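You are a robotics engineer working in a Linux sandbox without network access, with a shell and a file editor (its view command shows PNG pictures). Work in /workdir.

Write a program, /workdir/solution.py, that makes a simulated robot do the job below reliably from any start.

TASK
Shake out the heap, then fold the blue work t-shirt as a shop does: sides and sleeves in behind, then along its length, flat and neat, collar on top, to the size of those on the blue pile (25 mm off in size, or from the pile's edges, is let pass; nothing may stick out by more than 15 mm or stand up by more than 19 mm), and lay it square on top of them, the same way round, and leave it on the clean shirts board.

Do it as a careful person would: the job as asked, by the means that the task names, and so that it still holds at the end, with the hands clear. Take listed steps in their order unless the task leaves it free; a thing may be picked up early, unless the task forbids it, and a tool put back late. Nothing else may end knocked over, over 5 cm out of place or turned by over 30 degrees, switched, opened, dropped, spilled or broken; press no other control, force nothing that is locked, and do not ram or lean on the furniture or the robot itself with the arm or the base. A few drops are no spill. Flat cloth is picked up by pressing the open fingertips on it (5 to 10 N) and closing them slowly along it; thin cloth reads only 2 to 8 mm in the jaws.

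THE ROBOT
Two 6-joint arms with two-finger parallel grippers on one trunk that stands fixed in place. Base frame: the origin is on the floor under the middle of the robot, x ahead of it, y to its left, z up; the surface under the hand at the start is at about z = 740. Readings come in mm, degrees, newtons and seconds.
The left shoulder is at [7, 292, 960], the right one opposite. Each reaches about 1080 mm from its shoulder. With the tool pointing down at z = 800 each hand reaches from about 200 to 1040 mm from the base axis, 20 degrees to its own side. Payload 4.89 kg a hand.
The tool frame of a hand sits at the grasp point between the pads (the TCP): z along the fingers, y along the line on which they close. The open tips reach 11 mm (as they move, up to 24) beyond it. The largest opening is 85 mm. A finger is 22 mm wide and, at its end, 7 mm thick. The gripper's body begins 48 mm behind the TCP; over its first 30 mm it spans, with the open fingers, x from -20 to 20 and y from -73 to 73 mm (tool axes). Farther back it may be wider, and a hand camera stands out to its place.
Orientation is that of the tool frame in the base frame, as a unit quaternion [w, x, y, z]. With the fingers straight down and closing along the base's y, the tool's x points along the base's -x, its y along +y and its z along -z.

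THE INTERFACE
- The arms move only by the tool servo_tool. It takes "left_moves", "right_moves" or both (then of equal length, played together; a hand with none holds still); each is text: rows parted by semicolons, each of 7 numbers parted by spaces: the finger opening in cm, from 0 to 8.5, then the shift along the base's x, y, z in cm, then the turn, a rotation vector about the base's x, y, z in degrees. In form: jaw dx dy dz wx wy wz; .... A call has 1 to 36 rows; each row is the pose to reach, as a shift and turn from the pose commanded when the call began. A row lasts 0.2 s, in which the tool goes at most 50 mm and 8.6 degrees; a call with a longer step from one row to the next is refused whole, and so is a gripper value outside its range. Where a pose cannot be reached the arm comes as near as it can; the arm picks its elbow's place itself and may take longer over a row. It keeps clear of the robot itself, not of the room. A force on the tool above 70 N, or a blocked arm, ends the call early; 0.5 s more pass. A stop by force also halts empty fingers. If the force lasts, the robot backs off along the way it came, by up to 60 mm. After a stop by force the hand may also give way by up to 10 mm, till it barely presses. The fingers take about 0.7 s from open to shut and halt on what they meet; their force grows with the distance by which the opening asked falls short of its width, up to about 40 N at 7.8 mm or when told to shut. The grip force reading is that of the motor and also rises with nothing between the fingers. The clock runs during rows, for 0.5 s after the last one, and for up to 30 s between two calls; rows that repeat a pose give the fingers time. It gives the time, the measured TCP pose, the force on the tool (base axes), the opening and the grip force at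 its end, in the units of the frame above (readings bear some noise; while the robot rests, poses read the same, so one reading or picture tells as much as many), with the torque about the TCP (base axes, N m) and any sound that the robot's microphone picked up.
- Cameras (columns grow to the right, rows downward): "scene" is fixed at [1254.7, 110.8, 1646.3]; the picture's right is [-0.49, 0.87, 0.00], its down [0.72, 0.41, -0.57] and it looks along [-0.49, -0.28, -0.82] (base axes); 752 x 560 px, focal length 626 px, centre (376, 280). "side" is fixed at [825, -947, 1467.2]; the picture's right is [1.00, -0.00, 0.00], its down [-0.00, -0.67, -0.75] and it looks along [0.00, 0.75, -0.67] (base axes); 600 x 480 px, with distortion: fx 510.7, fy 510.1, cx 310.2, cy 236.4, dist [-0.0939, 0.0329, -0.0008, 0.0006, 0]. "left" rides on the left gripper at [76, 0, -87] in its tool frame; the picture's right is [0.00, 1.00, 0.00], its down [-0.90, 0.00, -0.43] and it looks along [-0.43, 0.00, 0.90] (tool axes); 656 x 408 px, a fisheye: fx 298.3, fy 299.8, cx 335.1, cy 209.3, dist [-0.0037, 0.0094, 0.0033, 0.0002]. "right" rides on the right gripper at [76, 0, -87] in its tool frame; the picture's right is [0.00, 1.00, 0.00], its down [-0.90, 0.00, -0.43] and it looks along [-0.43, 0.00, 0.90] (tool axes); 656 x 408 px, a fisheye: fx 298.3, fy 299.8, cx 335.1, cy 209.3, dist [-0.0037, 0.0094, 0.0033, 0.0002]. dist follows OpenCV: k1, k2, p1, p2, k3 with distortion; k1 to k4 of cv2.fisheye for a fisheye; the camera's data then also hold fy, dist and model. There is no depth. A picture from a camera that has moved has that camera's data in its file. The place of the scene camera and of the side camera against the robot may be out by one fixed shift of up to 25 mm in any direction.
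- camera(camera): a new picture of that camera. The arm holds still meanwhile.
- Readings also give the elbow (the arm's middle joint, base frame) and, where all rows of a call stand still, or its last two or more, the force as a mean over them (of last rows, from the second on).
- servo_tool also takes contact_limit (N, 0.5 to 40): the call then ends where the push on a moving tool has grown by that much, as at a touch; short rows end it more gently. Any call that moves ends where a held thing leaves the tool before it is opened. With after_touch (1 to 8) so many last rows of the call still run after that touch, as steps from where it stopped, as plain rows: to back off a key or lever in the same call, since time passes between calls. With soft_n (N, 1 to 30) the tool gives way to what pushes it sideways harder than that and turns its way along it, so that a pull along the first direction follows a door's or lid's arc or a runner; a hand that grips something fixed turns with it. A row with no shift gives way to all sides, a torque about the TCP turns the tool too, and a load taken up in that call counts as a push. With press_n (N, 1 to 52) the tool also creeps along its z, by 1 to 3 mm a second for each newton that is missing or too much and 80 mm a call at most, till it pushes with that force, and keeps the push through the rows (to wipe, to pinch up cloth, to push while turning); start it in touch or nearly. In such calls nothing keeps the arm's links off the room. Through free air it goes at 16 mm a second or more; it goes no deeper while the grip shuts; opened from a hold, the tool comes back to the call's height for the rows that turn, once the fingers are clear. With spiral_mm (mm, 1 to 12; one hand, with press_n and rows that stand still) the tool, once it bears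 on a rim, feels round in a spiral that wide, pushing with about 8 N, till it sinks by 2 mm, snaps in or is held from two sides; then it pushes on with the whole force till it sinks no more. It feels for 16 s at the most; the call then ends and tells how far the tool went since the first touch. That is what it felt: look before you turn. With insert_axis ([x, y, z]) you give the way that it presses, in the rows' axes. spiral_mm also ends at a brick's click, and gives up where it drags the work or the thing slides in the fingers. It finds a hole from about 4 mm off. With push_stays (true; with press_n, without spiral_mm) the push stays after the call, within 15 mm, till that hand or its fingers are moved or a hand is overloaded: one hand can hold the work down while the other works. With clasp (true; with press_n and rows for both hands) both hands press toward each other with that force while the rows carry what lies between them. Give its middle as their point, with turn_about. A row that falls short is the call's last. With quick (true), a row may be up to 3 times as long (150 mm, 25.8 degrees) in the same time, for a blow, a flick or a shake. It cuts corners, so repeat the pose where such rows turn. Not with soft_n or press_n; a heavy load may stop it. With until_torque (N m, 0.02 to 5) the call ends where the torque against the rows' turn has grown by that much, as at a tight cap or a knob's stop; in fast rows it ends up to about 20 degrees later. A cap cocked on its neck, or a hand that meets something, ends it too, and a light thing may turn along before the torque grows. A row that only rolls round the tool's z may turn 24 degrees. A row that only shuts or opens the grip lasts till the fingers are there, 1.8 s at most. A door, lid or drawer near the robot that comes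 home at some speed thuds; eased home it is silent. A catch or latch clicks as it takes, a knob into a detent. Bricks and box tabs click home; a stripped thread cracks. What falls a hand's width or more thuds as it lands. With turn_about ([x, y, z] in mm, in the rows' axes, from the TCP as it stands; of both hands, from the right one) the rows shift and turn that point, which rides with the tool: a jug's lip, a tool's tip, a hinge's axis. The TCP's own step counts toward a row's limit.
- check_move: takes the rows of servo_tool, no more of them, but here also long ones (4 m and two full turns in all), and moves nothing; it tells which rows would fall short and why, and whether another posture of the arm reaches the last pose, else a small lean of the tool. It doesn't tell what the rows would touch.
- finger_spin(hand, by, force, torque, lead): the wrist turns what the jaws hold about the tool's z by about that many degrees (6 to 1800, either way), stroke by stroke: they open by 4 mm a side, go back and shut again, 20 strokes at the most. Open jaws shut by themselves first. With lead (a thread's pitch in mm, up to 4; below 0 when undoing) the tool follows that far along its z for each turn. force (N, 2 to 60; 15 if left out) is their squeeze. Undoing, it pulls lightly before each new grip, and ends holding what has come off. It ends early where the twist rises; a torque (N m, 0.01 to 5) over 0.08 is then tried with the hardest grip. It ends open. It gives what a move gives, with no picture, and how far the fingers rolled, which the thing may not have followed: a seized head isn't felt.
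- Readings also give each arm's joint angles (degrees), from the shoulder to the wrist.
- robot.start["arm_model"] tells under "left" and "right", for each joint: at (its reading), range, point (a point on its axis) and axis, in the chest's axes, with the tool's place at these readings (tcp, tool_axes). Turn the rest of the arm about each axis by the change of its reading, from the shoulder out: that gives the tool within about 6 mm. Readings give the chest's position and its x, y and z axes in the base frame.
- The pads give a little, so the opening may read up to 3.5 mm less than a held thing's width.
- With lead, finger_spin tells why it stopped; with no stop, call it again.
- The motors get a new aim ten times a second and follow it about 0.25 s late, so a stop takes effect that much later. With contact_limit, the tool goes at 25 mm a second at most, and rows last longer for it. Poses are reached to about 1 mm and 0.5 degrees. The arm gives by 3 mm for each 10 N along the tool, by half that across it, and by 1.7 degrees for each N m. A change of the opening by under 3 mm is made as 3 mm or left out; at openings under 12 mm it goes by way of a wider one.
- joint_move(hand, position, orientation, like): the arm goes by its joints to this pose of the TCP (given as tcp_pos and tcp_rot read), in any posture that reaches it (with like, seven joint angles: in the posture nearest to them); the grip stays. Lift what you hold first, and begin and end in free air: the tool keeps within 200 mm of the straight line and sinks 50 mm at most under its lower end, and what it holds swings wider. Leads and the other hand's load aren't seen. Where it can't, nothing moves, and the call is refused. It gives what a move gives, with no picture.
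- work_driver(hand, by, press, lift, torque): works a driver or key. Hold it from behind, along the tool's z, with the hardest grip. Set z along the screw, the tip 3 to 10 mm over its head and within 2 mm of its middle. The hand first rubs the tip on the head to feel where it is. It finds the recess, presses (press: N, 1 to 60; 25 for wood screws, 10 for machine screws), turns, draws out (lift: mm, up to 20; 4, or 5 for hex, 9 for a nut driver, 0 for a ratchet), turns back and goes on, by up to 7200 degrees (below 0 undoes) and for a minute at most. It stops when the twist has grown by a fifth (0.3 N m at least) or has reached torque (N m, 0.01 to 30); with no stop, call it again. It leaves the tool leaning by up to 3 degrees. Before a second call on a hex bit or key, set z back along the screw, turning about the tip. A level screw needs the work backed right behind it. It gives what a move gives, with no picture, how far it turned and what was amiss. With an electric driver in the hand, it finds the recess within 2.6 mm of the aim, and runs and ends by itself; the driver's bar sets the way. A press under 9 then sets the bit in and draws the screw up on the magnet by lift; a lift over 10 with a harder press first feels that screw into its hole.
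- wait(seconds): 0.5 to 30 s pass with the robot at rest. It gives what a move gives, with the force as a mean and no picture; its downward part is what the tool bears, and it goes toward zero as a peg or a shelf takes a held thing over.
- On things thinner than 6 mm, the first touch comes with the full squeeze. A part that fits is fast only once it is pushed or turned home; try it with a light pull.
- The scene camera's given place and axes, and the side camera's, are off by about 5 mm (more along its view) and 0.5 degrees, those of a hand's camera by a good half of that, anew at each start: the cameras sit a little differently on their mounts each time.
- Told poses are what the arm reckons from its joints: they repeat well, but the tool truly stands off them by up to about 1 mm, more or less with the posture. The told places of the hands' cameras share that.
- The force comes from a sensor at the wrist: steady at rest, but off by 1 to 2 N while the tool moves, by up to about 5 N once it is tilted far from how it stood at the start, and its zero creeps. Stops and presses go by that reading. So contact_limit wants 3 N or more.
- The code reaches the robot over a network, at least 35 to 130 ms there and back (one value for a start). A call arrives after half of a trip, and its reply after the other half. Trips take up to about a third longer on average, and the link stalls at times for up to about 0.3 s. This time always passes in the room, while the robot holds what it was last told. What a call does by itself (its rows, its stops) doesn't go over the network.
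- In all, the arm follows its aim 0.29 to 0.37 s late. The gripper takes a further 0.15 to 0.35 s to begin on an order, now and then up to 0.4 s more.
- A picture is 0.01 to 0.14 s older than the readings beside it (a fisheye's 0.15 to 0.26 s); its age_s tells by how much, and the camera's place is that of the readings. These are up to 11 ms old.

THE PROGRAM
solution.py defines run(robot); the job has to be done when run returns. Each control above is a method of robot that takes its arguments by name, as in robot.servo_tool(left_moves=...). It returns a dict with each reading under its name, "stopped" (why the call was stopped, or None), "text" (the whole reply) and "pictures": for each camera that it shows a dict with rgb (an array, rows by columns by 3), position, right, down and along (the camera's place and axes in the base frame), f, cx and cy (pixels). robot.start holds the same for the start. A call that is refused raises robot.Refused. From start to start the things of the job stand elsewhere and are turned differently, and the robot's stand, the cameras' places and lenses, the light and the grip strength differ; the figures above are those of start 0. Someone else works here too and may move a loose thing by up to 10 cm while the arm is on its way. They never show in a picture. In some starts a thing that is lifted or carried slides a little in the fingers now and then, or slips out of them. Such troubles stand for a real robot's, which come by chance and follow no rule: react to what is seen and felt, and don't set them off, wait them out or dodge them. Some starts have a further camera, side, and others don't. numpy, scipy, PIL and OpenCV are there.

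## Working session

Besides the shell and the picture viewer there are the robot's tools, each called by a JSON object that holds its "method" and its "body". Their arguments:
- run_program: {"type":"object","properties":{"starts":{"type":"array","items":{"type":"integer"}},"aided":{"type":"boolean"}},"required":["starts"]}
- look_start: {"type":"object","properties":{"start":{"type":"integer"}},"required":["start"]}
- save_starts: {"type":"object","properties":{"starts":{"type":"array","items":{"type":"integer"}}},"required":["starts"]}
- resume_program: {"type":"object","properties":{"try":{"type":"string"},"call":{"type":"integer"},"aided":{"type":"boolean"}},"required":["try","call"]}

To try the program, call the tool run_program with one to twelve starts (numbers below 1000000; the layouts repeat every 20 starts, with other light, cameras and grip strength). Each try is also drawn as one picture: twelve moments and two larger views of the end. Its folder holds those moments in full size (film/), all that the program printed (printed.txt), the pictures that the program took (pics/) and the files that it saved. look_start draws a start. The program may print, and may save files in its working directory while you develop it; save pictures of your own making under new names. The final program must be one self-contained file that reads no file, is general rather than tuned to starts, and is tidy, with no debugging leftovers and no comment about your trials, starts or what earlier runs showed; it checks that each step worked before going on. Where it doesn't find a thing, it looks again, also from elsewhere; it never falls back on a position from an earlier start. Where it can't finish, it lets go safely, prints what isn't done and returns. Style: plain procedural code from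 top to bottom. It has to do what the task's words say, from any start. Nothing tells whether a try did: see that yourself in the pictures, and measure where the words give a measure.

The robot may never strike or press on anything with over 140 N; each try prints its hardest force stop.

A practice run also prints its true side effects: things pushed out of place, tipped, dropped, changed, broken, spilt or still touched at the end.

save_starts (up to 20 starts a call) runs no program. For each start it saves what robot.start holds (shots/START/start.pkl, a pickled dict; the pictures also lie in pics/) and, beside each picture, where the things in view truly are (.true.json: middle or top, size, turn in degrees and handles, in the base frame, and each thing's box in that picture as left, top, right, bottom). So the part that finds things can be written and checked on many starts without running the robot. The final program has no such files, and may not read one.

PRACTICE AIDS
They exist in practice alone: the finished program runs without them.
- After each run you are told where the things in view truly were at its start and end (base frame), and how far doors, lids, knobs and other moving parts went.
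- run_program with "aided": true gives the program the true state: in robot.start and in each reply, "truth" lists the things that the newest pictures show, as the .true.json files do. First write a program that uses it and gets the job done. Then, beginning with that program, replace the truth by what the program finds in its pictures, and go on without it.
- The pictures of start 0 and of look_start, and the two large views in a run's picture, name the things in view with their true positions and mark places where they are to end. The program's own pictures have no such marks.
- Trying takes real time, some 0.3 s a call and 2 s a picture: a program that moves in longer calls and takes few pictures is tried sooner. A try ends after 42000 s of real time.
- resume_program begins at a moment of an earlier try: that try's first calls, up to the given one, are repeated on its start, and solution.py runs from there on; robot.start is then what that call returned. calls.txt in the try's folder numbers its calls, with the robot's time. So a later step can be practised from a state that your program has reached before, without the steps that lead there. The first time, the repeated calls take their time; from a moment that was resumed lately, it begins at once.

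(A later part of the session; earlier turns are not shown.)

```bash
cd /workdir; ls; wc -l dev/*.py sim/*.py
```

```text
dev
pics
runs
shots
sim
solution.py
start0
v
## shirt geometry (fitted): hem 475, length 650 from collar chord; (lateral,down): neck pt (78,0), shoulder seam (208,65), sleeve tip (372,177), cuff low (288,293), armpit (225,265). truth sleeve corner is 30 mm in from tip.
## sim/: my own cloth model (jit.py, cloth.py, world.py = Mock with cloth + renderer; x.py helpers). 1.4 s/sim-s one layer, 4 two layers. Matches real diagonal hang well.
   43 dev/dbg.py
    9 dev/e1.py
   11 dev/e2.py
   20 dev/e3.py
   74 dev/e4.py
   36 dev/geo.py
   40 dev/kin.py
   73 dev/lib0.py
   94 dev/lib1.py
   69 dev/mock.py
   14 dev/mont.py
  868 dev/prog.py
   11 dev/tops.py
  175 sim/cloth.py
  114 sim/jit.py
   13 sim/whole.py
  115 sim/world.py
   22 sim/x.py
 1801 total
```

```bash
cd /workdir; cat dev/prog.py | sed -n 1,520p
```

```text
"""Shake out a heaped t-shirt, fold it as a shop does and lay it on the folded pile.

Lengths are in mm and angles in degrees, all in the base frame.
"""
from types import SimpleNamespace

import cv2
import numpy as np
from scipy import ndimage
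from scipy.optimize import least_squares
from scipy.spatial.transform import Rotation

HANDS = ("left", "right")
SIDE = {"left": 1, "right": -1}
OTHER = {"left": "right", "right": "left"}
X, Y, Z = np.eye(3)
TABLE = 740.0

# The arms: first joint, reach of upper arm and forearm, fingertips beyond the TCP.
BASE = {hand: np.array([60.0, 420.0 * SIDE[hand], 960.0]) for hand in HANDS}
REACH = 805.0
TIP = 24.0
DOWN = np.diag([-1.0, 1.0, -1.0])

# The cut of the shirt, as (across from its middle, down from the collar).
OUTLINE = np.array([(0, 13), (25, 11.5), (45, 8), (60, 4), (75, -5), (90, 8), (110, 18), (210, 62)])
NECK, HALF_HEM, SHIRT_LENGTH = 150.0, 237.0, 650.0
BOARD_RIM = 7.0

# Pictures are redrawn as maps of the table with this grid.
CELL = 2.5
CORNER = np.array([480.0, -760.0])
GRID = (CORNER + CELL * np.moveaxis(np.mgrid[:308, :608], 0, -1)).astype(np.float32)

PINCH = 36.0      # opening from which flat cloth is pinched; half of it ends up in the jaws

S = SimpleNamespace()   # the robot, its last reply and what has been measured so far


class Setback(Exception):
    """A step did not work out."""


# ---------------------------------------------------------------- geometry

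def vec(*values):
    return np.array(values, float)


def unit(v):
    return v / max(np.linalg.norm(v), 1e-9)


def heading(angle):
    return vec(np.cos(np.radians(angle)), np.sin(np.radians(angle)))


def azimuth(v):
    return np.degrees(np.arctan2(v[1], v[0]))


def wrap(angle):
    return (angle + 180) % 360 - 180


def left_of(v):
    return vec(-v[1], v[0])


def turn(x, y, z):
    return cv2.Rodrigues(np.radians(vec(x, y, z)))[0]


# ---------------------------------------------------------------- arms

def spot(x, y, height, az=0.0, lean=(0, 0), jaw=0.0):
    """A waypoint: the fingertips' place and height over the table, the heading across the
    jaws, the tool's lean towards x and y, and the opening."""
    return vec(x, y, height, az, lean[0], lean[1], jaw)


def changed(base, shift=(0, 0, 0), jaw=None):
    return np.r_[base[:3] + shift, base[3:6], base[6] if jaw is None else jaw]


def stretch(hand, tcp, axes):
    """How far upper arm and forearm have to reach for this tool pose."""
    z = axes[:, 2]
    wrist = tcp - 242 * z - BASE[hand]
    offset = np.degrees(np.arcsin(134 / max(np.hypot(wrist[0], wrist[1]), 135)))
    out = heading(azimuth(wrist) + SIDE[hand] * offset)
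    wrist = wrist - 100 * unit(vec(-z[2] * out[0], -z[2] * out[1], z[:2] @ out))
    return np.hypot(wrist[:2] @ out, wrist[2])


def leaning_pose(way, lean):
    axes = turn(lean[1], -lean[0], 0) @ turn(0, 0, way[3]) @ DOWN
    return way[:3] + TABLE * Z - TIP * axes[:, 2], axes


def needed_lean(hand, way, towards, most):
    """The least further lean in this direction with which the hand reaches the waypoint."""
    def reaches(angle):
        return stretch(hand, *leaning_pose(way, way[4:6] + angle * towards)) < REACH
    if reaches(0):
        return 0.0
    low, high = 0.0, most
    if not reaches(high):
        raise Setback(f"a place is out of the {hand} hand's reach")
    while high - low > 0.3:
        middle = (low + high) / 2
        low, high = (low, middle) if reaches(middle) else (middle, high)
    return high


def tool_pose(hand, way):
    outward = unit(way[:2] - BASE[hand][:2])
    most = np.interp(way[2], (0, 300, 900), (50, 80, 115)) - way[4:6] @ outward
    return leaning_pose(way, way[4:6] + needed_lean(hand, way, outward, max(most, 0)) * outward)


def measured(hand):
    w, x, y, z = S.last[hand + "_tcp_rot"]
    return vec(*S.last[hand + "_tcp_pos"]), Rotation.from_quat([x, y, z, w]).as_matrix()


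def here(hand):
    """The waypoint at which the hand stands."""
    tcp, axes = measured(hand)
    tips = tcp + TIP * axes[:, 2] - TABLE * Z
    lean = np.degrees(np.arccos(np.clip(-axes[2, 2], -1, 1))) * unit(axes[:2, 2])
    az = azimuth(-(turn(-lean[1], lean[0], 0) @ axes)[:, 0])
    outward = azimuth(tips - BASE[hand])
    return spot(*tips, outward + wrap(az - outward), lean, S.jaw[hand])


def send(rows, **options):
    """Play rows of (opening, shift, turn) for one hand or both."""
    moves = {hand + "_moves": "; ".join(
        " ".join(f"{value:.3f}" for value in (row[0] / 10, *row[1:4] / 10, *row[4:]))
        for row in np.array(rows[hand], float)) for hand in rows}
    S.last = S.robot.servo_tool(**moves, **options)
    for hand in rows:
        S.jaw[hand] = rows[hand][-1][0]
    log(options)  # DBG
    stop = S.last["stopped"] or ""
    if "limit" in stop or "blocked" in stop:
        raise Setback("a hand met something hard")


def sample(paths, step):
    """Tool poses along the hands' paths, a row apart, and the leg that each belongs to."""
    spin = 8.3 if step <= 48 else min(24.0, step / 4)
    poses = {hand: [(*measured(hand), S.jaw[hand])] for hand in paths}
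    start = {hand: here(hand) for hand in paths}
    legs = [0]
    for leg in range(max(map(len, paths.values()))):
        goal = {hand: path[min(leg, len(path) - 1)] for hand, path in paths.items()}
        span = max(max(np.linalg.norm((goal[hand] - start[hand])[:3]) / step,
                       np.linalg.norm((goal[hand] - start[hand])[3:6]) / spin) for hand in paths)
        count = max(1, int(np.ceil(span)))
        for share in np.arange(1, count + 1) / count:
            aim = {hand: tool_pose(hand, start[hand] + share * (goal[hand] - start[hand]))
                   for hand in paths}
            jump = {hand: (aim[hand][0] - poses[hand][-1][0], np.degrees(
                cv2.Rodrigues(aim[hand][1] @ poses[hand][-1][1].T)[0].ravel())) for hand in paths}
            parts = max(1, *(int(np.ceil(max(np.linalg.norm(shift) / (49 if step <= 48 else 140),
                                             np.linalg.norm(angle) / (8.5 if step <= 48 else 25))))
                             for shift, angle in jump.values()))
            for hand, (shift, angle) in jump.items():
                tcp, axes, _ = poses[hand][-1]
                poses[hand] += [(tcp + shift * k / parts, turn(*angle * k / parts) @ axes,
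                                 goal[hand][6]) for k in range(1, parts + 1)]
            legs += [leg] * parts
        start = goal
    return poses, legs


def move(step=45.0, rest=0, **paths):
    """Take the hands through their waypoints together, at `step` mm a row at most."""
    for _ in range(5):
        poses, legs = sample(paths, step)
        whole = len(legs) <= 37
        rows = {}
        for hand, ((tcp0, axes0, _), *ahead) in poses.items():
            ahead = (ahead + ahead[-1:] * rest)[:36]
            turns = Rotation.from_matrix([axes @ axes0.T for _, axes, _ in ahead])
            rows[hand] = [(jaw, *tcp - tcp0, *angle) for (tcp, _, jaw), angle
                          in zip(ahead, turns.as_rotvec(degrees=True))]
        send(rows, **({"quick": True} if step > 48 else {}))
        off = sum(np.linalg.norm(vec(*(pose[0] for pose in poses[hand])) - measured(hand)[0], axis=1)
                  for hand in paths)
        if whole and off[-1] < 25 and not S.last["stopped"]:
            return
        leg = legs[min(int(off[:37].argmin()) + 1, len(legs) - 1)]
        paths = {hand: path[min(leg, len(path) - 1):] for hand, path in paths.items()}
    raise Setback("an arm did not get to its place")


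def work_jaws(hands, openings, **options):
    """Step the fingers through these openings; the hair of a shift keeps each row short."""
    send({hand: [(opening, *(0.3 * (k % 2 - 0.5) * 2 * measured(hand)[1][:, 0]), 0, 0, 0)
                 for k, opening in enumerate(openings)] for hand in hands}, **options)


def holds(hand):
    return S.jaw[hand] == 0 and S.last[hand + "_width"] > 0.8


def check_hold(*hands):
    for hand in hands:
        if not holds(hand):
            raise Setback(f"the {hand} hand lost the cloth")


def shake(hands, depth):
    send({hand: [(0, 0, 0, -depth * low, 0, 0, 0) for low in (1, 0, 1, 0, 0, 0)] for hand in hands},
         quick=True)
    check_hold(*hands)


def let_go(*hands, opening=40.0, back=45.0):
    """Open the fingers and draw them straight out of the cloth."""
    send({hand: [(opening, 0, 0, 0, 0, 0, 0)] + [(opening, *-back * share * measured(hand)[1][:, 2], 0, 0, 0)
                                                  for share in (0.25, 0.6, 1)] for hand in hands})


def pinch_spot(hand, place, az, opening):
    """Both fingertips just over the cloth; for reach the tool may only tilt across the jaws."""
    way = spot(*place, 4 - 0.0011 * opening ** 2, az, jaw=opening)
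    across = heading(az) * np.sign(heading(az) @ (place - BASE[hand][:2]))
    tilt = needed_lean(hand, changed(way, 20 * Z), across, 36)
    return spot(*place, way[2] + 11 * np.sin(np.radians(tilt)), az, tilt * across, opening)


def pinch(opening=PINCH, **grips):
    """Pinch flat cloth off the table; each grip is a place and the heading of the ridge."""
    down = {hand: pinch_spot(hand, place, az, opening) for hand, (place, az) in grips.items()}
    move(70, **{hand: [changed(way, up * Z) for up in (80, 30, 8, 0)] for hand, way in down.items()})
    for _ in range(2):
        work_jaws(down, [opening] * 3 + list(np.linspace(opening, 0, 7)[1:]) + [0] * 4, press_n=7)
        down = {hand: way for hand, way in down.items() if not holds(hand)}
        if not down:
            return
        move(**{hand: [changed(way, 15 * Z, jaw=0), changed(way, 16 * Z), changed(way, 17 * Z),
                       changed(way, 18 * Z), way] for hand, way in down.items()})
    raise Setback("the fingers did not catch the cloth")


# ---------------------------------------------------------------- seeing

def redraw(picture, points):
    """The colours that a hand camera's picture has at these points of the room."""
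    frame = np.array([picture["right"], picture["down"], picture["along"]], np.float32)
    x, y, z = np.moveaxis((np.float32(points) - np.float32(picture["position"])) @ frame.T, -1, 0)
    radius = np.hypot(x, y) + 1e-6
    angle = np.arctan2(radius, z)
    scale = angle * np.polyval(np.float32([*picture["dist"][::-1], 1]), angle * angle) / radius
    columns, rows = picture["cx"] + picture["f"] * x * scale, picture["cy"] + picture["fy"] * y * scale
    return np.float32(cv2.remap(np.ascontiguousarray(picture["rgb"]), np.float32(columns),
                                np.float32(rows), cv2.INTER_LINEAR))


def relative(rgb):
    """Colours taken relative to the plain table or wall behind things."""
    some = rgb[::4, ::4].reshape(-1, 3)
    some = some[(some.min(axis=1) > 70) & (np.ptp(some, axis=1) < 0.25 * some.max(axis=1))]
    if len(some) < 100:
        raise Setback("a camera's view is blocked")
    return rgb / np.median(some, axis=0)


def colours(picture, height=0.0):
    """A picture as a map of the level plane at this height over the table."""
    return relative(redraw(picture, np.dstack([GRID, np.full(GRID.shape[:2], TABLE + height, np.float32)])))


def photo(hand):
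    S.last = S.robot.camera(camera=hand)
    log("photo " + hand)  # DBG
    return S.last["pictures"][hand]


def blueness(tone):
    return (tone[..., 2] - tone[..., 0]) / (tone[..., 2] + tone[..., 0] + 0.1)


def cloth_in(tone):
    """Where the blue cloth is; the arms' light blue caps are brighter than it."""
    blue = blueness(tone) > 0.135
    caps = cv2.morphologyEx(np.uint8((blueness(tone) > 0.2) & (tone[..., 1] > 1.05)),
                            cv2.MORPH_OPEN, np.ones((5, 5), np.uint8))
    return blue & (cv2.dilate(caps, np.ones((15, 15), np.uint8)) == 0) & (tone[..., 2] > 0.2)


def patches(mask, least=4000.0):
    """The mask's connected patches with their holes filled, largest first."""
    mask = cv2.morphologyEx(np.uint8(mask), cv2.MORPH_OPEN, np.ones((3, 3), np.uint8))
    rims = cv2.findContours(mask, cv2.RETR_EXTERNAL, cv2.CHAIN_APPROX_NONE)[0]
    rims = sorted((rim for rim in rims if cv2.contourArea(rim) * CELL ** 2 > least),
                  key=cv2.contourArea, reverse=True)
    return [cv2.drawContours(np.zeros_like(mask), [rim], 0, 1, -1) > 0 for rim in rims]


def rim_of(patch):
    rim = max(cv2.findContours(np.uint8(patch), cv2.RETR_EXTERNAL, cv2.CHAIN_APPROX_NONE)[0], key=len)
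    return CORNER + CELL * rim[:, 0, ::-1]


def depth_map(patch):
    """How far inside the patch each cell lies; below zero outside."""
    inside, outside = (cv2.distanceTransform(np.uint8(part), cv2.DIST_L2, 5) for part in (patch, ~patch))
    return CELL * np.where(patch, inside - 0.5, 0.5 - outside)


def read(values, points):
    cells = np.moveaxis((np.asarray(points) - CORNER) / CELL, -1, 0)
    return ndimage.map_coordinates(values, cells, order=1, mode="nearest")


def over_table(y):
    """A waypoint from which a hand's camera overlooks the table at y."""
    return spot(S.edge + 20, y, 440, 0, (20, 0), 85)


def see_shirt(**views):
    """Go to the hands' lookouts and return the shirt's patch and the colour map."""
    move(75, rest=2, **{hand: [over_table(y)] for hand, y in views.items()})
    for _ in range(2):
        maps = [colours(photo(hand)) for hand in views]
        nearer = np.abs(GRID[..., 1:] - vec(*views.values())).argmin(axis=-1)
        tone = np.where(nearer[..., None] == 0, maps[0], maps[-1])
        found = patches(cloth_in(tone) & (GRID[..., 0] > S.edge + 3) & (GRID[..., 1] > S.clear))
        if found:
            show(tone, found[0])  # DBG
            return found[0], tone
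        move(75, rest=2, **{hand: [changed(over_table(y), 60 * Z)] for hand, y in views.items()})
    raise Setback("the shirt is not in sight")


def end_of(patch, towards, inset=22.0):
    """A place just inside the patch's end in this direction."""
    points = GRID[patch].astype(float)
    end = points[(points @ towards).argmax()]
    inward = unit(points[np.linalg.norm(points - end, axis=1) < 70].mean(axis=0) - end)
    place = end + inset * inward
    place[0] = max(place[0], S.edge + 28)
    mark(place)  # DBG
    return place


def lowest_in(picture, axis):
    """The lowest end of the cloth that hangs round the upright line through `axis`: where the
    camera's ray to it crosses the upright plane through that line."""
    eye = np.asarray(picture["position"])
    side = np.r_[left_of(unit(axis - eye[:2])), 0]
    rise, across = CELL * np.mgrid[-20:100, -70:71]
    points = np.r_[axis, eye[2]] + rise[..., None] * Z + across[..., None] * side
    tone = cv2.GaussianBlur(relative(redraw(picture, points)), (0, 0), 0.8)
    cloth = (tone[..., 2] > 1.14 * tone[..., 0] + 0.008) & (tone[..., 1] < 0.55)
    found = [patch for patch in patches(cloth, 1200) if rise[patch].max() > 40]
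    glance(tone, found)  # DBG
    if not found:
        return None
    cloth = np.any(found, axis=0)
    band = cloth & (rise <= rise[cloth].min() + 22)
    parts = ndimage.label(band)[0]
    end = points[parts == parts[band][0]]
    return vec(*end[:, :2].mean(axis=0), end[:, 2].min())


def find_collar(patch):
    """Fit neck and shoulders to the patch's rim: the collar's middle and the way down the shirt."""
    across = np.linspace(-130, 130, 41)
    down = np.interp(np.abs(across), *OUTLINE.T)
    depth = depth_map(patch)

    def misfit(middle, axis):
        side = axis[..., ::-1] * (-1, 1)
        return read(depth, middle[..., None, :] + across[:, None] * side[..., None, :]
                    + down[:, None] * axis[..., None, :])

    rim = rim_of(patch)
    run = np.r_[0, np.cumsum(np.linalg.norm(np.diff(np.vstack([rim, rim]), axis=0), axis=1))]
    other = rim[np.searchsorted(run, run[:len(rim)] + 1.09 * NECK) % len(rim)]
    middles, chords = (rim + other) / 2, other - rim
    axes = chords[:, ::-1] * (-1, 1) / (np.linalg.norm(chords, axis=1, keepdims=True) + 1e-6)
    axes[read(depth, middles + 50 * axes) < read(depth, middles - 50 * axes)] *= -1
    middles += 4 * axes
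    best = np.minimum(np.abs(misfit(middles, axes)), 15).mean(axis=1).argmin()
    fit = least_squares(lambda p: misfit(p[:2], heading(p[2])), [*middles[best], azimuth(axes[best])],
                        loss="soft_l1", diff_step=1e-3, max_nfev=15)
    error = np.minimum(np.abs(fit.fun), 15).mean()
    note("collar", fit.x.round(), "error", round(error, 2))  # DBG
    mark(*(fit.x[:2] + across[:, None] * left_of(heading(fit.x[2])) + down[:, None] * heading(fit.x[2])), size=0)  # DBG
    return (fit.x[:2], heading(fit.x[2])) if error < 2.6 else None


def near_side(axis):
    """The direction across the shirt that points to the robot."""
    return left_of(axis) * np.sign(axis[1])


def shoulder_grip(patch, collar, across):
    """The place just inside the near shoulder's edge, this far from the shirt's middle."""
    middle, axis = collar
    down = np.interp(across, *OUTLINE.T) + np.arange(-45.0, 46)
    line = middle + across * near_side(axis) + down[:, None] * axis
    inside = read(np.float32(patch), line) > 0.5
    if inside[0] or not inside[-1]:
        raise Setback("the shoulder does not lie flat")
    place = line[inside.argmax()] + 18 * axis
    mark(place)  # DBG
    return place


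def find_hem_corner(patch, collar):
    """The near corner of the hem, with the directions along the hem and up the side."""
    middle, axis = collar
    rim = rim_of(patch)
    corner = rim[(rim @ (axis + near_side(axis))).argmax()]
    ahead = (rim - corner) @ (axis - near_side(axis))
    gap = np.linalg.norm(rim - corner, axis=1)
    lines = []
    for part in (ahead > 0, ahead < 0):
        points = rim[part & (gap > 30) & (gap < 150)]
        if len(points) < 15:
            raise Setback("the hem has no clear corner")
        dx, dy, x, y = cv2.fitLine(np.float32(points), cv2.DIST_HUBER, 0, 0.01, 0.01).ravel()
        lines.append((vec(x, y), vec(dx, dy) * np.sign(vec(dx, dy) @ (vec(x, y) - corner))))
    (on_hem, hem), (on_side, side) = lines
    if abs(hem @ side) > 0.5:
        raise Setback("the hem has no clear corner")
    meet = on_hem + hem * np.linalg.solve(np.c_[hem, -side], on_side - on_hem)[0]
    flaw = max(np.linalg.norm(meet - corner) - 10, 0) + abs(
        np.linalg.norm(meet - middle) - np.hypot(HALF_HEM, SHIRT_LENGTH)) / 2
    note("hem corner", corner.round(), meet.round(), "hem", round(azimuth(hem)), "side", round(azimuth(side)), "from collar", round(np.linalg.norm(meet - middle)), "flaw", round(flaw))  # DBG
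    mark(meet, meet + 100 * hem, meet + 100 * side)  # DBG
    return SimpleNamespace(seen=corner, place=meet, hem=hem, side=side, flaw=flaw)


def shows_print(patch, tone):
    """Whether the white print on the shirt's front is in view."""
    inner = depth_map(patch) > 15
    return np.count_nonzero(inner & (blueness(tone) < 0.1) & (tone[..., 0] > 0.9)) * CELL ** 2 > 400


def pile_and_rest(tone, start):
    """The blue patch that has the wooden board round it, and the other patches."""
    wood = (blueness(tone) < -0.12) & (tone[..., 0] > 0.8) & (GRID[..., 0] > start)
    beside_wood = cv2.dilate(np.uint8(wood), np.ones((9, 9), np.uint8)) > 0
    found = patches(cloth_in(tone) & (GRID[..., 0] > start))
    touch = [np.count_nonzero(patch & beside_wood) for patch in found]
    if not found or max(touch) < 30:
        return None, found
    return found.pop(int(np.argmax(touch))), found


def box_of(patch, yaw):
    """Middle, heading (the one nearest to `yaw`), length and width of a patch's rectangle."""
    middle, size, angle = cv2.minAreaRect(np.float32(rim_of(patch)))
    quarters = round(wrap(yaw - angle) / 90)
    length, width = size[::-1] if quarters % 2 else size
    return SimpleNamespace(middle=vec(*middle), yaw=wrap(angle + 90 * quarters),
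                           length=length + CELL / 2, width=width + CELL / 2)


def pile_from_above(picture, height):
    """The rectangle of the pile's top at this height, headed towards its collar."""
    tone = colours(picture, height)
    lit = tone[..., 2] > 0.55
    found = [patch for patch in patches(cloth_in(tone) & lit, 60000)
             if np.linalg.norm(GRID[patch].mean(axis=0) - S.pile.middle) < 170]
    if not found:
        raise Setback("the pile is not in sight")
    show(tone, found[0])  # DBG
    box = box_of(found[0], S.pile.yaw)
    note("pile", height, box.middle.round(1), round(box.yaw, 1), round(box.length), round(box.width))  # DBG
    return box


def over_pile(back=60.0):
    x, y = S.pile.middle
    move(75, rest=2, right=[spot(min(x + 40 - back, 900), y + 10, 400, 90, jaw=85)])
    return photo("right")


def find_edge(tone):
    """The x at which the table begins."""
    bare = (tone.min(axis=-1) > 0.6)[:, np.abs(GRID[0, :, 1]) < 450].mean(axis=1) > 0.4
    return float(GRID[bare.argmax(), 0, 0])


def survey():
    """Look the table over: its near edge, and where the pile and the shirt are."""
    for up in (0, 80):
        move(75, rest=2, left=[spot(560, 480, 440 + up, 0, (20, 0), 85)],
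             right=[spot(560, -150, 460 + up, 0, (18, 0), 85)])
        tone = colours(photo("right"))
        S.edge = find_edge(tone)
        pile, rest = pile_and_rest(tone, S.edge + 3)
        if pile is not None and rest:
            show(tone, rest[0])  # DBG
            return pile, rest[0]
    raise Setback("the shirt and the pile are not both in sight")


def measure_pile(patch):
    """Measure the pile from two places above it, which also gives its height."""
    S.pile = box_of(patch, 0)
    S.pile.middle = S.pile.middle - (20, 0)
    pictures = [over_pile(back) for back in (190, 50)]
    S.top = 40.0
    for _ in range(2):
        a, b = (pile_from_above(picture, S.top).middle for picture in pictures)
        baseline = (pictures[1]["position"] - pictures[0]["position"])[:2]
        distance = pictures[0]["position"][2] - TABLE - S.top
        slip = (a - b) @ baseline / (baseline @ baseline)
        S.top += distance * slip / (1 + slip)
    S.pile = pile_from_above(pictures[1], S.top)
```

```bash
cd /workdir; cat dev/prog.py | sed -n 520,870p; cat dev/dbg.py; cat dev/mk.sh; cat sim/whole.py
```

```text
    S.pile = pile_from_above(pictures[1], S.top)
    S.size = S.pile.length, S.pile.width
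    S.clear = S.pile.middle[1] + board_half_span(S.pile.yaw) + 12
    S.collar_y = max(-60.0, S.clear + 30)
    note("edge", S.edge, "top", S.top, "clear", S.clear)  # DBG


def board_half_span(yaw):
    """How far the board reaches to the left of the pile's middle."""
    along, across = np.abs(heading(yaw))[::-1]
    return (S.size[0] / 2 + 17) * along + (S.size[1] / 2 + BOARD_RIM) * across


# ---------------------------------------------------------------- shaking out

def grab_heap(patch):
    """Take a handful from the middle of the heap with the left hand, deeper at each try."""
    depth = cv2.GaussianBlur(depth_map(patch), (0, 0), 8)
    x, y = GRID[np.unravel_index(depth.argmax(), depth.shape)] - (35, -15)
    az = azimuth(vec(x, y) - BASE["left"][:2])
    mark(vec(x, y))  # DBG
    for height in (75, 35):
        move(70, left=[spot(x, y, up, az, jaw=40) for up in (220, 130, height + 15, height)],
             right=[over_table(-380)])
        work_jaws(["left"], [0] * 6)
        if holds("left"):
            return
    pinch(50, left=(vec(x, y), az))


def hanging(hand, height):
    """A waypoint from which the shirt hangs over the table where the other hand gets at it."""
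    return spot(S.edge + 60, 100 * SIDE[hand], height, -45 * SIDE[hand])


def facing(hand, place, angle, back, up):
    """A waypoint with the open hand level and pointing at this place, from the hand's own side."""
    az = -SIDE[hand] * angle
    return spot(*place[:2] - back * heading(az), place[2] - TABLE + up, az, 90 * heading(az), 85)


def side_view(hand, place):
    """A waypoint from which the hand's camera sees this place from well to the side."""
    return changed(facing(hand, place, 70, 190, 50), (110, 0, 0))


def sight(hand, axis):
    """The camera's place and the hanging shirt's lowest end, as a mean over one swing."""
    ends = []
    for pause in (0, 0.55):
        if pause:
            S.last = S.robot.wait(seconds=pause)
        picture = photo(hand)
        ends.append(lowest_in(picture, axis))
        if ends[-1] is None:
            return None, None
    note("ends", np.round(ends).tolist())  # DBG
    return np.asarray(picture["position"]), np.mean(ends, axis=0)


def take_lowest(hand, drop):
    """Shake the shirt from the other hand, and take the end that then hangs lowest, expected
    `drop` below it. Returns the distance between the hands."""
    holder = OTHER[hand]
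    top = hanging(holder, min(drop + 260, 930))
    end = vec(*top[:2], TABLE + top[2] - drop)
    move(65, **{holder: [top], hand: [changed(side_view(hand, end), (0, 70 * SIDE[hand], 0))]})
    shake([holder], 120)
    for _ in range(6):
        lift = np.clip(TABLE + 190 - end[2], 0, 940 - top[2])
        top, end = changed(top, lift * Z), vec(*top[:2], max(end[2] + lift, TABLE + 150))
        move(60, rest=2, **{holder: [top], hand: [side_view(hand, end)]})
        check_hold(holder)
        first_eye, first = sight(hand, end[:2])
        if first is None or abs(first[2] - end[2] - 25) > 65:
            end[2] = end[2] + 120 if first is None else first[2] - 15
            continue
        move(65, rest=2, **{hand: [facing(hand, first, 35, 170, 55)]})
        eye, second = sight(hand, first[:2])
        if second is None:
            continue
        share = np.linalg.solve(np.c_[second - eye, first_eye - first][:2], (first_eye - eye)[:2])[0]
        end = eye + np.clip(share, 0.6, 1.5) * (second - eye)
        note("end", end.round(), "share", round(share, 2))  # DBG
        move(40, **{hand: [facing(hand, end, 35, back, 24) for back in (90, -20)]})
        peek(hand)  # DBG
        work_jaws([hand], [0] * 6)
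        if holds(hand):
            return np.linalg.norm(here(hand)[:3] - here(holder)[:3])
        move(**{hand: [changed(here(hand), jaw=85), facing(hand, end, 35, 170, 24)]})
    raise Setback("the shirt's lowest end could not be taken")


def hand_over(hand, length):
    """This hand raises its end of the shirt while the other lowers its own and lets go."""
    giver = OTHER[hand]
    ways = [changed(hanging(hand, 430), (0, -80 * SIDE[hand], 0)), hanging(hand, 640)]
    move(65, **{hand: ways, giver: [spot(S.edge + 60, way[1] + 0.63 * length * SIDE[giver], way[2] + up * length,
                                         -60 * SIDE[giver]) for way, up in zip(ways, (0.55, -0.35))]})
    check_hold(hand)
    let_go(giver, opening=85, back=70)


def take_diagonal(holder, drop):
    """Pass the shirt from hand to hand by its lowest end until it is held by opposite corners."""
    for turn_number in range(4):
        length = take_lowest(OTHER[holder], drop)
        note("length", round(length))  # DBG
        if length > 670 and (turn_number or drop > 700):
            return length
        holder, drop = OTHER[holder], 740
        hand_over(holder, length)
    raise Setback("the shirt did not come loose")


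def lay_diagonal(length):
    """Spread the shirt between two opposite corners and lay it down; the right hand lets go."""
    span = min(length - 25, 700)
    right = S.collar_y - 30

    def both(*points):
        return {hand: [spot(S.edge + x, right + span * (hand == "left"), height, -90 * SIDE[hand])
                       for x, height in points] for hand in HANDS}

    ways = both((40, 540))
    for hand in HANDS:
        way = (here(hand) + ways[hand][0]) / 2
        ways[hand].insert(0, np.r_[way[0], way[1] + 50 * SIDE[hand], way[2:6], 0])
    move(65, **ways)
    shake(HANDS, 90)
    peek("scene")  # DBG
    move(45, **both((20, 470), (400, 85), (405, 45)))
    check_hold("left")
    let_go("right")


def lay_from_side(span):
    """Hang the shirt from one side, collar to the right, draw it up over the table's edge and
    lay it down."""
    def both(*points):
        return {hand: [spot(S.edge + x + lead * (hand == "left"), S.collar_y + 75 + span * (hand == "left"),
                            height, -90 * SIDE[hand]) for x, lead, height in points] for hand in HANDS}

    ways = both((0, 0, 590))
    move(60, **{hand: [changed(here(hand), 60 * Z),
                       np.r_[(here(hand)[:2] + ways[hand][0][:2]) / 2, 330, ways[hand][0][3:]]] + ways[hand]
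                for hand in HANDS})
    shake(HANDS, 80)
    peek("scene", "side")  # DBG
    if VAR.get('squeegee', 1):  # DBG
        move(45, **both((-35, 0, 560), (-35, 0, 400), (220, 10, 220), (425, 45, 100), (430, 50, 30)))  # DBG
    else: move(45, **both((-30, 0, 530), (425, 45, 75), (430, 50, 30)))  # DBG
    check_hold(*HANDS)
    let_go(*HANDS)


def shake_out():
    """From the heap to a shirt held by a hem corner (left) and that side's shoulder (right)."""
    grab_heap(survey()[1] if S.heap is None else S.heap)
    S.heap = None
    move(70, left=[changed(here("left"), 220 * Z)])
    holder, drop = "left", 470
    for _ in range(3):
        lay_diagonal(take_diagonal(holder, drop))
        patch, _ = see_shirt(right=130)
        collar = find_collar(patch)
        if collar is not None and collar[1][1] > 0:
            pinch(right=(shoulder_grip(patch, collar, 190), azimuth(collar[1])))
            return
        place = end_of(patch, vec(-1, 0))
        pinch(50, right=(place, azimuth(place - BASE["right"][:2])))
        let_go("left", opening=85)
        move(70, left=[over_table(500)], right=[changed(here("right"), (0, -80, 300))])
        holder, drop = "right", 740
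    raise Setback("the collar did not come to light")


def spread_face_up():
    """Lay the shirt out front upward; returns the grips on its near fold line."""
    span = 560.0
    span += VAR.get('span', 0)  # DBG
    for _ in range(4):
        lay_from_side(span)
        patch, tone = see_shirt(left=S.collar_y + 560, right=S.collar_y + 90)
        collar = find_collar(patch)
        if collar is None or collar[1][1] < 0.7:
            raise Setback("the shirt did not lie down flat")
        corner = find_hem_corner(patch, collar)
        if shows_print(patch, tone) and corner.flaw < 35:
            half = S.size[1] / 2
            return (shoulder_grip(patch, collar, half), azimuth(collar[1])), (
                corner.place + (HALF_HEM - half) * corner.hem + 18 * corner.side,
                azimuth(left_of(corner.hem)) - 180)
        shoulder = shoulder_grip(patch, collar, 190)
        hem = corner.seen + 20 * (corner.hem + corner.side)
        hem[0] = max(hem[0], S.edge + 22)
        span = np.linalg.norm(hem - shoulder) + 5
        pinch(left=(hem, -90), right=(shoulder, azimuth(collar[1])))
    raise Setback("the shirt did not come to lie front upward")


# ---------------------------------------------------------------- folding

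def fold_sides(shoulder, hem):
    """Hang the shirt from one fold line, lay the far side down and fold back over it."""
    span = np.linalg.norm(hem[0] - shoulder[0]) + 3
    note("g span", round(span))  # DBG
    pinch(right=shoulder, left=hem)
    width = S.size[1]

    def both(*points):
        return {hand: [spot(S.edge + x, S.collar_y + 52 + span * (hand == "left"), height,
                            -90 * SIDE[hand], (lean, 0)) for x, height, lean in points] for hand in HANDS}

    ways = both((170, 280, 0), (100, 530, 0))
    move(50, rest=4, **{hand: [changed(here(hand), 50 * Z)] + ways[hand] for hand in HANDS})
    check_hold(*HANDS)
    peek("scene", "side")  # DBG
    turning = width - 17
    move(35, **both((100, 504, 0), (604 - turning + 12, turning, 0), (254, turning - 43, 0),
                    (60, 36, 35), (42, 16, 45)))
    check_hold(*HANDS)
    let_go(*HANDS, opening=24)


def measure_strip():
    """Check the shirt with its sides folded in; returns the grips for the fold along its length."""
    patch, _ = see_shirt(left=S.collar_y + 520, right=S.collar_y + 200)
    collar = find_collar(patch)
    if collar is None:
        raise Setback("the collar does not lie flat")
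    middle, axis = collar
    length, width = S.size
    points = GRID[patch] - middle
    for _ in range(2):
        down, across = points @ axis, points @ near_side(axis)
        levels = np.arange(55, SHIRT_LENGTH - 40, 15)
        slices = [across[np.abs(down - level) < 4] for level in levels]
        if not all(map(len, slices)):
            raise Setback("the shirt has come out short")
        near, far = vec(*map(np.max, slices)) + CELL / 2, vec(*map(np.min, slices)) - CELL / 2
        upper = levels < length + 20
        drift = np.polyfit(levels[upper], (near + far)[upper] / 2, 1)[0]
        side = near_side(axis)
        axis = unit(axis + drift * side)
    note("strip near", near.round().astype(int).tolist(), "far", far.round().astype(int).tolist(), "length", round(down.max()), "axis", round(azimuth(axis), 1))  # DBG
    if np.abs(near - far - width).max() > VAR.get('wide', 30):
        raise Setback("the sides are not folded in evenly")
    fold = middle + length * axis
    grips = [fold + (np.interp(length, levels, edge) + inset) * side for edge, inset in ((far, 16), (near, -16))]
    mark(*grips)  # DBG
    S.collar_y = middle[1]
    return grips, azimuth(-side)


def shift_board(middle, yaw):
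    """Clasp the board by the near ends of its sides and slide it, pile and all."""
    length, width = S.size

    def beside(hand, middle, yaw, gap, height, along=0.0):
        ahead, out = heading(yaw), SIDE[hand] * left_of(heading(yaw))
        place = middle - (length / 2 - 28) * ahead + (width / 2 + BOARD_RIM + 11 + gap) * out
        return spot(*place, height + 0.12 * along, yaw - 90 * SIDE[hand], along * ahead - 8 * out)

    now = S.pile.middle, S.pile.yaw
    along = {hand: max(needed_lean(hand, beside(hand, *pose, 0, 40), heading(pose[1]), 40)
                       for pose in (now, (middle, yaw))) for hand in HANDS}
    move(70, **{hand: [beside(hand, *now, 16, height, along[hand]) for height in (220, 100, S.top + 12)]
                for hand in HANDS})
    down = {hand: beside(hand, *now, 16, 4.5, along[hand]) for hand in HANDS}
    send({hand: [(0, *(down[hand] - here(hand))[:3] * share, 0, 0, 0) for share in (0.5, 1)]
          for hand in HANDS}, contact_limit=8)
    if S.last["stopped"]:
        move(**{hand: [changed(here(hand), 100 * Z)] for hand in HANDS})
        return
    way = np.r_[middle - S.pile.middle, 0, 0, 0, wrap(yaw - S.pile.yaw)]
    count = int(np.clip(np.linalg.norm(way[:2]) / 18, 8, 24))
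    shares = np.r_[np.zeros(9), (1 - np.cos(np.linspace(0, np.pi, count + 1)[1:])) / 2, 1]
    pivot = np.r_[S.pile.middle, measured("right")[0][2]] - measured("right")[0]
    send({hand: [(0, *share * way) for share in shares] for hand in HANDS},
         press_n=12, clasp=True, turn_about=[float(value) for value in pivot])
    out = {hand: np.r_[12 * SIDE[hand] * left_of(heading(yaw)), 0] for hand in HANDS}
    move(**{hand: [changed(here(hand), out[hand] + up * Z) for up in (1, 25, 150)] for hand in HANDS})
    S.pile.middle, S.pile.yaw = middle, yaw


def look_at_pile():
    move(75, left=[over_table(300)])
    S.pile = pile_from_above(over_pile(), S.top)


def bring_board(middle, yaw, within):
    """Slide the board until the pile stands at this place."""
    for _ in range(4):
        if np.linalg.norm(S.pile.middle - middle) < within and abs(wrap(S.pile.yaw - yaw)) < 7:
            return
        shift_board(middle, yaw)
        look_at_pile()
    raise Setback("the board did not slide into place")


def fold_onto_pile(grips, az):
    """Hang the shirt from the fold across it and lay it on the pile, collar end first."""
    length = S.size[0]
    span = np.linalg.norm(grips[0] - grips[1])
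    fold = (grips[0] + grips[1]) / 2
    ahead = heading(S.pile.yaw)
    hang = length - PINCH / 2
    pinch(left=(grips[0], az), right=(grips[1], az))

    def both(*points):
        return {hand: [spot(*(middle + SIDE[hand] * span / 2 * heading(angle)), height, angle, lean * ahead)
                       for middle, height, angle, lean in points] for hand in HANDS}

    def on_pile(along, height, lean=0):
        return S.pile.middle + along * ahead, S.top + height, S.pile.yaw + 90, lean

    high = S.top + hang + 40
    start = on_pile(length / 2 + 20, hang + 30)
    move(35, **both((fold, 50, az, 0), (fold - (0, 130), high, az, 0)))
    peek("scene", "side")  # DBG
    move(35, rest=3, **both(*((fold - (0, 130) + share * (start[0] - fold + (0, 130)), high,
                               az + min(1, 1.3 * share) * (start[2] - az), 0) for share in (0.25, 0.5, 0.75)), start))
    check_hold(*HANDS)
    peek("scene", "side")  # DBG
    end = length / 2 - hang
    move(25, **both(on_pile(length / 2 + 20, hang - 5), on_pile(end + 30, 45, 40), on_pile(end, 18, 50)))
    peek("scene", "side")  # DBG
    let_go(*HANDS, opening=24)


# ---------------------------------------------------------------- the job

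def run(robot):
    S.robot, S.last = robot, robot.start
    S.jaw = {hand: 85.0 for hand in HANDS}
    begin(robot)  # DBG
    pile, S.heap = survey()
    measure_pile(pile)
    shake_out()
    fold_sides(*spread_face_up())
    grips, az = measure_strip()
    look_at_pile()
    home = S.pile.middle, S.pile.yaw
    bring_board(vec(S.edge + S.size[0] / 2 - 20, S.collar_y - 25 - board_half_span(4)), 4, 25)
    fold_onto_pile(grips, az)
    look_at_pile()
    peek("scene", "side")  # DBG
    bring_board(*home, 20)

# ---- development helpers
import time, traceback, os
IDS={0: (556, 70, 587), 1: (554, 85, 508), 2: (601, 135, 620), 3: (548, 121, 538), 4: (550, 106, 518), 5: (589, 113, 600), 6: (553, 97, 572), 7: (550, 106, 518), 8: (538, 156, 585), 9: (650, 181, 572), 10: (592, 139, 568), 11: (549, 111, 548), 12: (605, 155, 549), 13: (556, 73, 569), 14: (549, 115, 664), 15: (541, 148, 538), 16: (540, 153, 517), 17: (557, 63, 504), 18: (576, 174, 699), 19: (554, 86, 647)}
VAR={}; D=SimpleNamespace(n=0,im=None,k=0,file=None,limit=1e9,tr=None)
class Enough(BaseException): pass
def begin(robot):
    D.t0=time.time(); D.file=open('log.txt','w'); D.cpu=time.process_time()
    name=os.path.basename(os.getcwd()); D.start=int(name.split('start')[1]) if 'start' in name else 0
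    VAR.update(variant(D.start)); note(name,VAR,time.strftime('%H:%M:%S'))
def note(*a): print('     ',*a,file=D.file,flush=True)
def log(tag=''):
    import inspect
    D.n+=1; r=S.last; who='>'.join(f.function for f in inspect.stack(0)[2:5][::-1] if f.function not in('run','work','<listcomp>','<module>','send'))
    extra=[l for l in r['text'].split('\n') if not l.startswith(('t:','left_','right_','chest','left joints','right joints','truth'))] if 'photo' not in str(tag) else []
    print(f"{D.n:3d} [{time.time()-D.t0:5.0f}s t={r['t']:.1f}] {who} {tag or ''}", *(f"{h[0]}:{np.round(here(h)[:6]).astype(int).tolist()} F{np.round(r[h+'_wrist_force'],1).tolist()} w{r[h+'_width']} g{r[h+'_finger_force']:.0f}".replace(', ',',') for h in HANDS),*extra,file=D.file,flush=True)
    t=r.get('truth') or []; t=t['things'] if isinstance(t,dict) else t
    for x in t:
        if 'own_corners' in x and 'photo' in str(tag): note('   T',str(np.array(x['own_corners']+[x['neck']]).astype(int).tolist()).replace(', ',','),x['lies_open'],x['top_z'])
    if r['t']>VAR.get('limit',1e9): raise Enough()
def peek(*cams):
    for c in cams:
        if c in S.robot.start['pictures'] or c!='side':
            try: S.last=S.robot.camera(camera=c); log('photo '+c)
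            except S.robot.Refused: pass
def show(tone,patch):
    D.k+=1; D.name=f'map{D.k:02d}_{D.n:03d}.png'; D.im=np.ascontiguousarray(np.clip(tone[...,::-1]*160,0,255).astype(np.uint8))
    cv2.drawContours(D.im,cv2.findContours(np.uint8(patch),cv2.RETR_EXTERNAL,cv2.CHAIN_APPROX_NONE)[0],-1,(0,255,255),1); mark()
def glance(tone,found):
    D.k+=1; im=np.ascontiguousarray(np.clip(tone[...,::-1]**.6*220,0,255).astype(np.uint8))
    for f in found: cv2.drawContours(im,cv2.findContours(np.uint8(f),cv2.RETR_EXTERNAL,cv2.CHAIN_APPROX_NONE)[0],-1,(0,255,255),1)
    D.side=im[::-1,::-1]; cv2.imwrite(f'tip{D.k:02d}_{D.n:03d}.png',D.side)
def mark(*pts,size=3):
    if D.im is None: return
    for p in pts: cv2.circle(D.im,tuple(int(round(v)) for v in ((p-CORNER)/CELL)[::-1]),size,(0,0,255),-1)
    cv2.imwrite(D.name,D.im[::-1,::-1])
def variant(k): return {}
work=run
def run(robot):
    try: work(robot)
    except Enough: note('time limit')
    except Exception: note(traceback.format_exc()); print(traceback.format_exc()[-300:])
    note('end',time.strftime('%H:%M:%S'),'cpu',round(time.process_time()-D.cpu,1))
#!/bin/sh
# mk.sh [extra.py]: development build of solution.py
cd /workdir; cat dev/prog.py dev/dbg.py $1 > solution.py
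"""whole.py layout heap [layers] [VAR dict]: run the development build in my stand-in"""
import sys,os,time; sys.path[:0]=['/workdir/sim','/workdir/dev']
from world import World; from mont import mont; import numpy as np, glob
k,hp=int(sys.argv[1]),int(sys.argv[2]); NL=int(sys.argv[3]) if len(sys.argv)>3 else 1; d=f'/tmp/w/{hp}_start{k}'; os.system(f'rm -rf {d}'); os.makedirs(d); os.chdir(d)
W=World(k,layers=NL); W.c.x[:]=np.load(f'/workdir/sim/heap{NL}_{hp}.npy')
G={}; exec(open('/workdir/dev/prog.py').read()+open('/workdir/dev/dbg.py').read(),G)
var=eval(sys.argv[4]) if len(sys.argv)>4 else {}; G['variant']=lambda k:{'limit':300,**var}
def peek(*c):
    import cv2; G['D'].k+=1; cv2.imwrite(f"map{G['D'].k:02d}_{G['D'].n:03d}.png",np.hstack([i[:308,108:412] for i in W.shots(kinds='fs')]))
G['peek']=peek; G['run'](W)
P=W.c.x[:,:3].astype(float); a=np.radians(W.board[2]); l=(P[:,:2]-W.board[:2])@np.array([[np.cos(a),-np.sin(a)],[np.sin(a),np.cos(a)]])+(8,0)
print('t',round(W.t),'board',np.round(W.board),'along',l[:,0].min().round(),l[:,0].max().round(),'across',l[:,1].min().round(),l[:,1].max().round(),'top',P[:,2].max().round())
mont(sorted(glob.glob('map*.png'))[5:],f'/workdir/v/m{hp}.png',5,400)
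```

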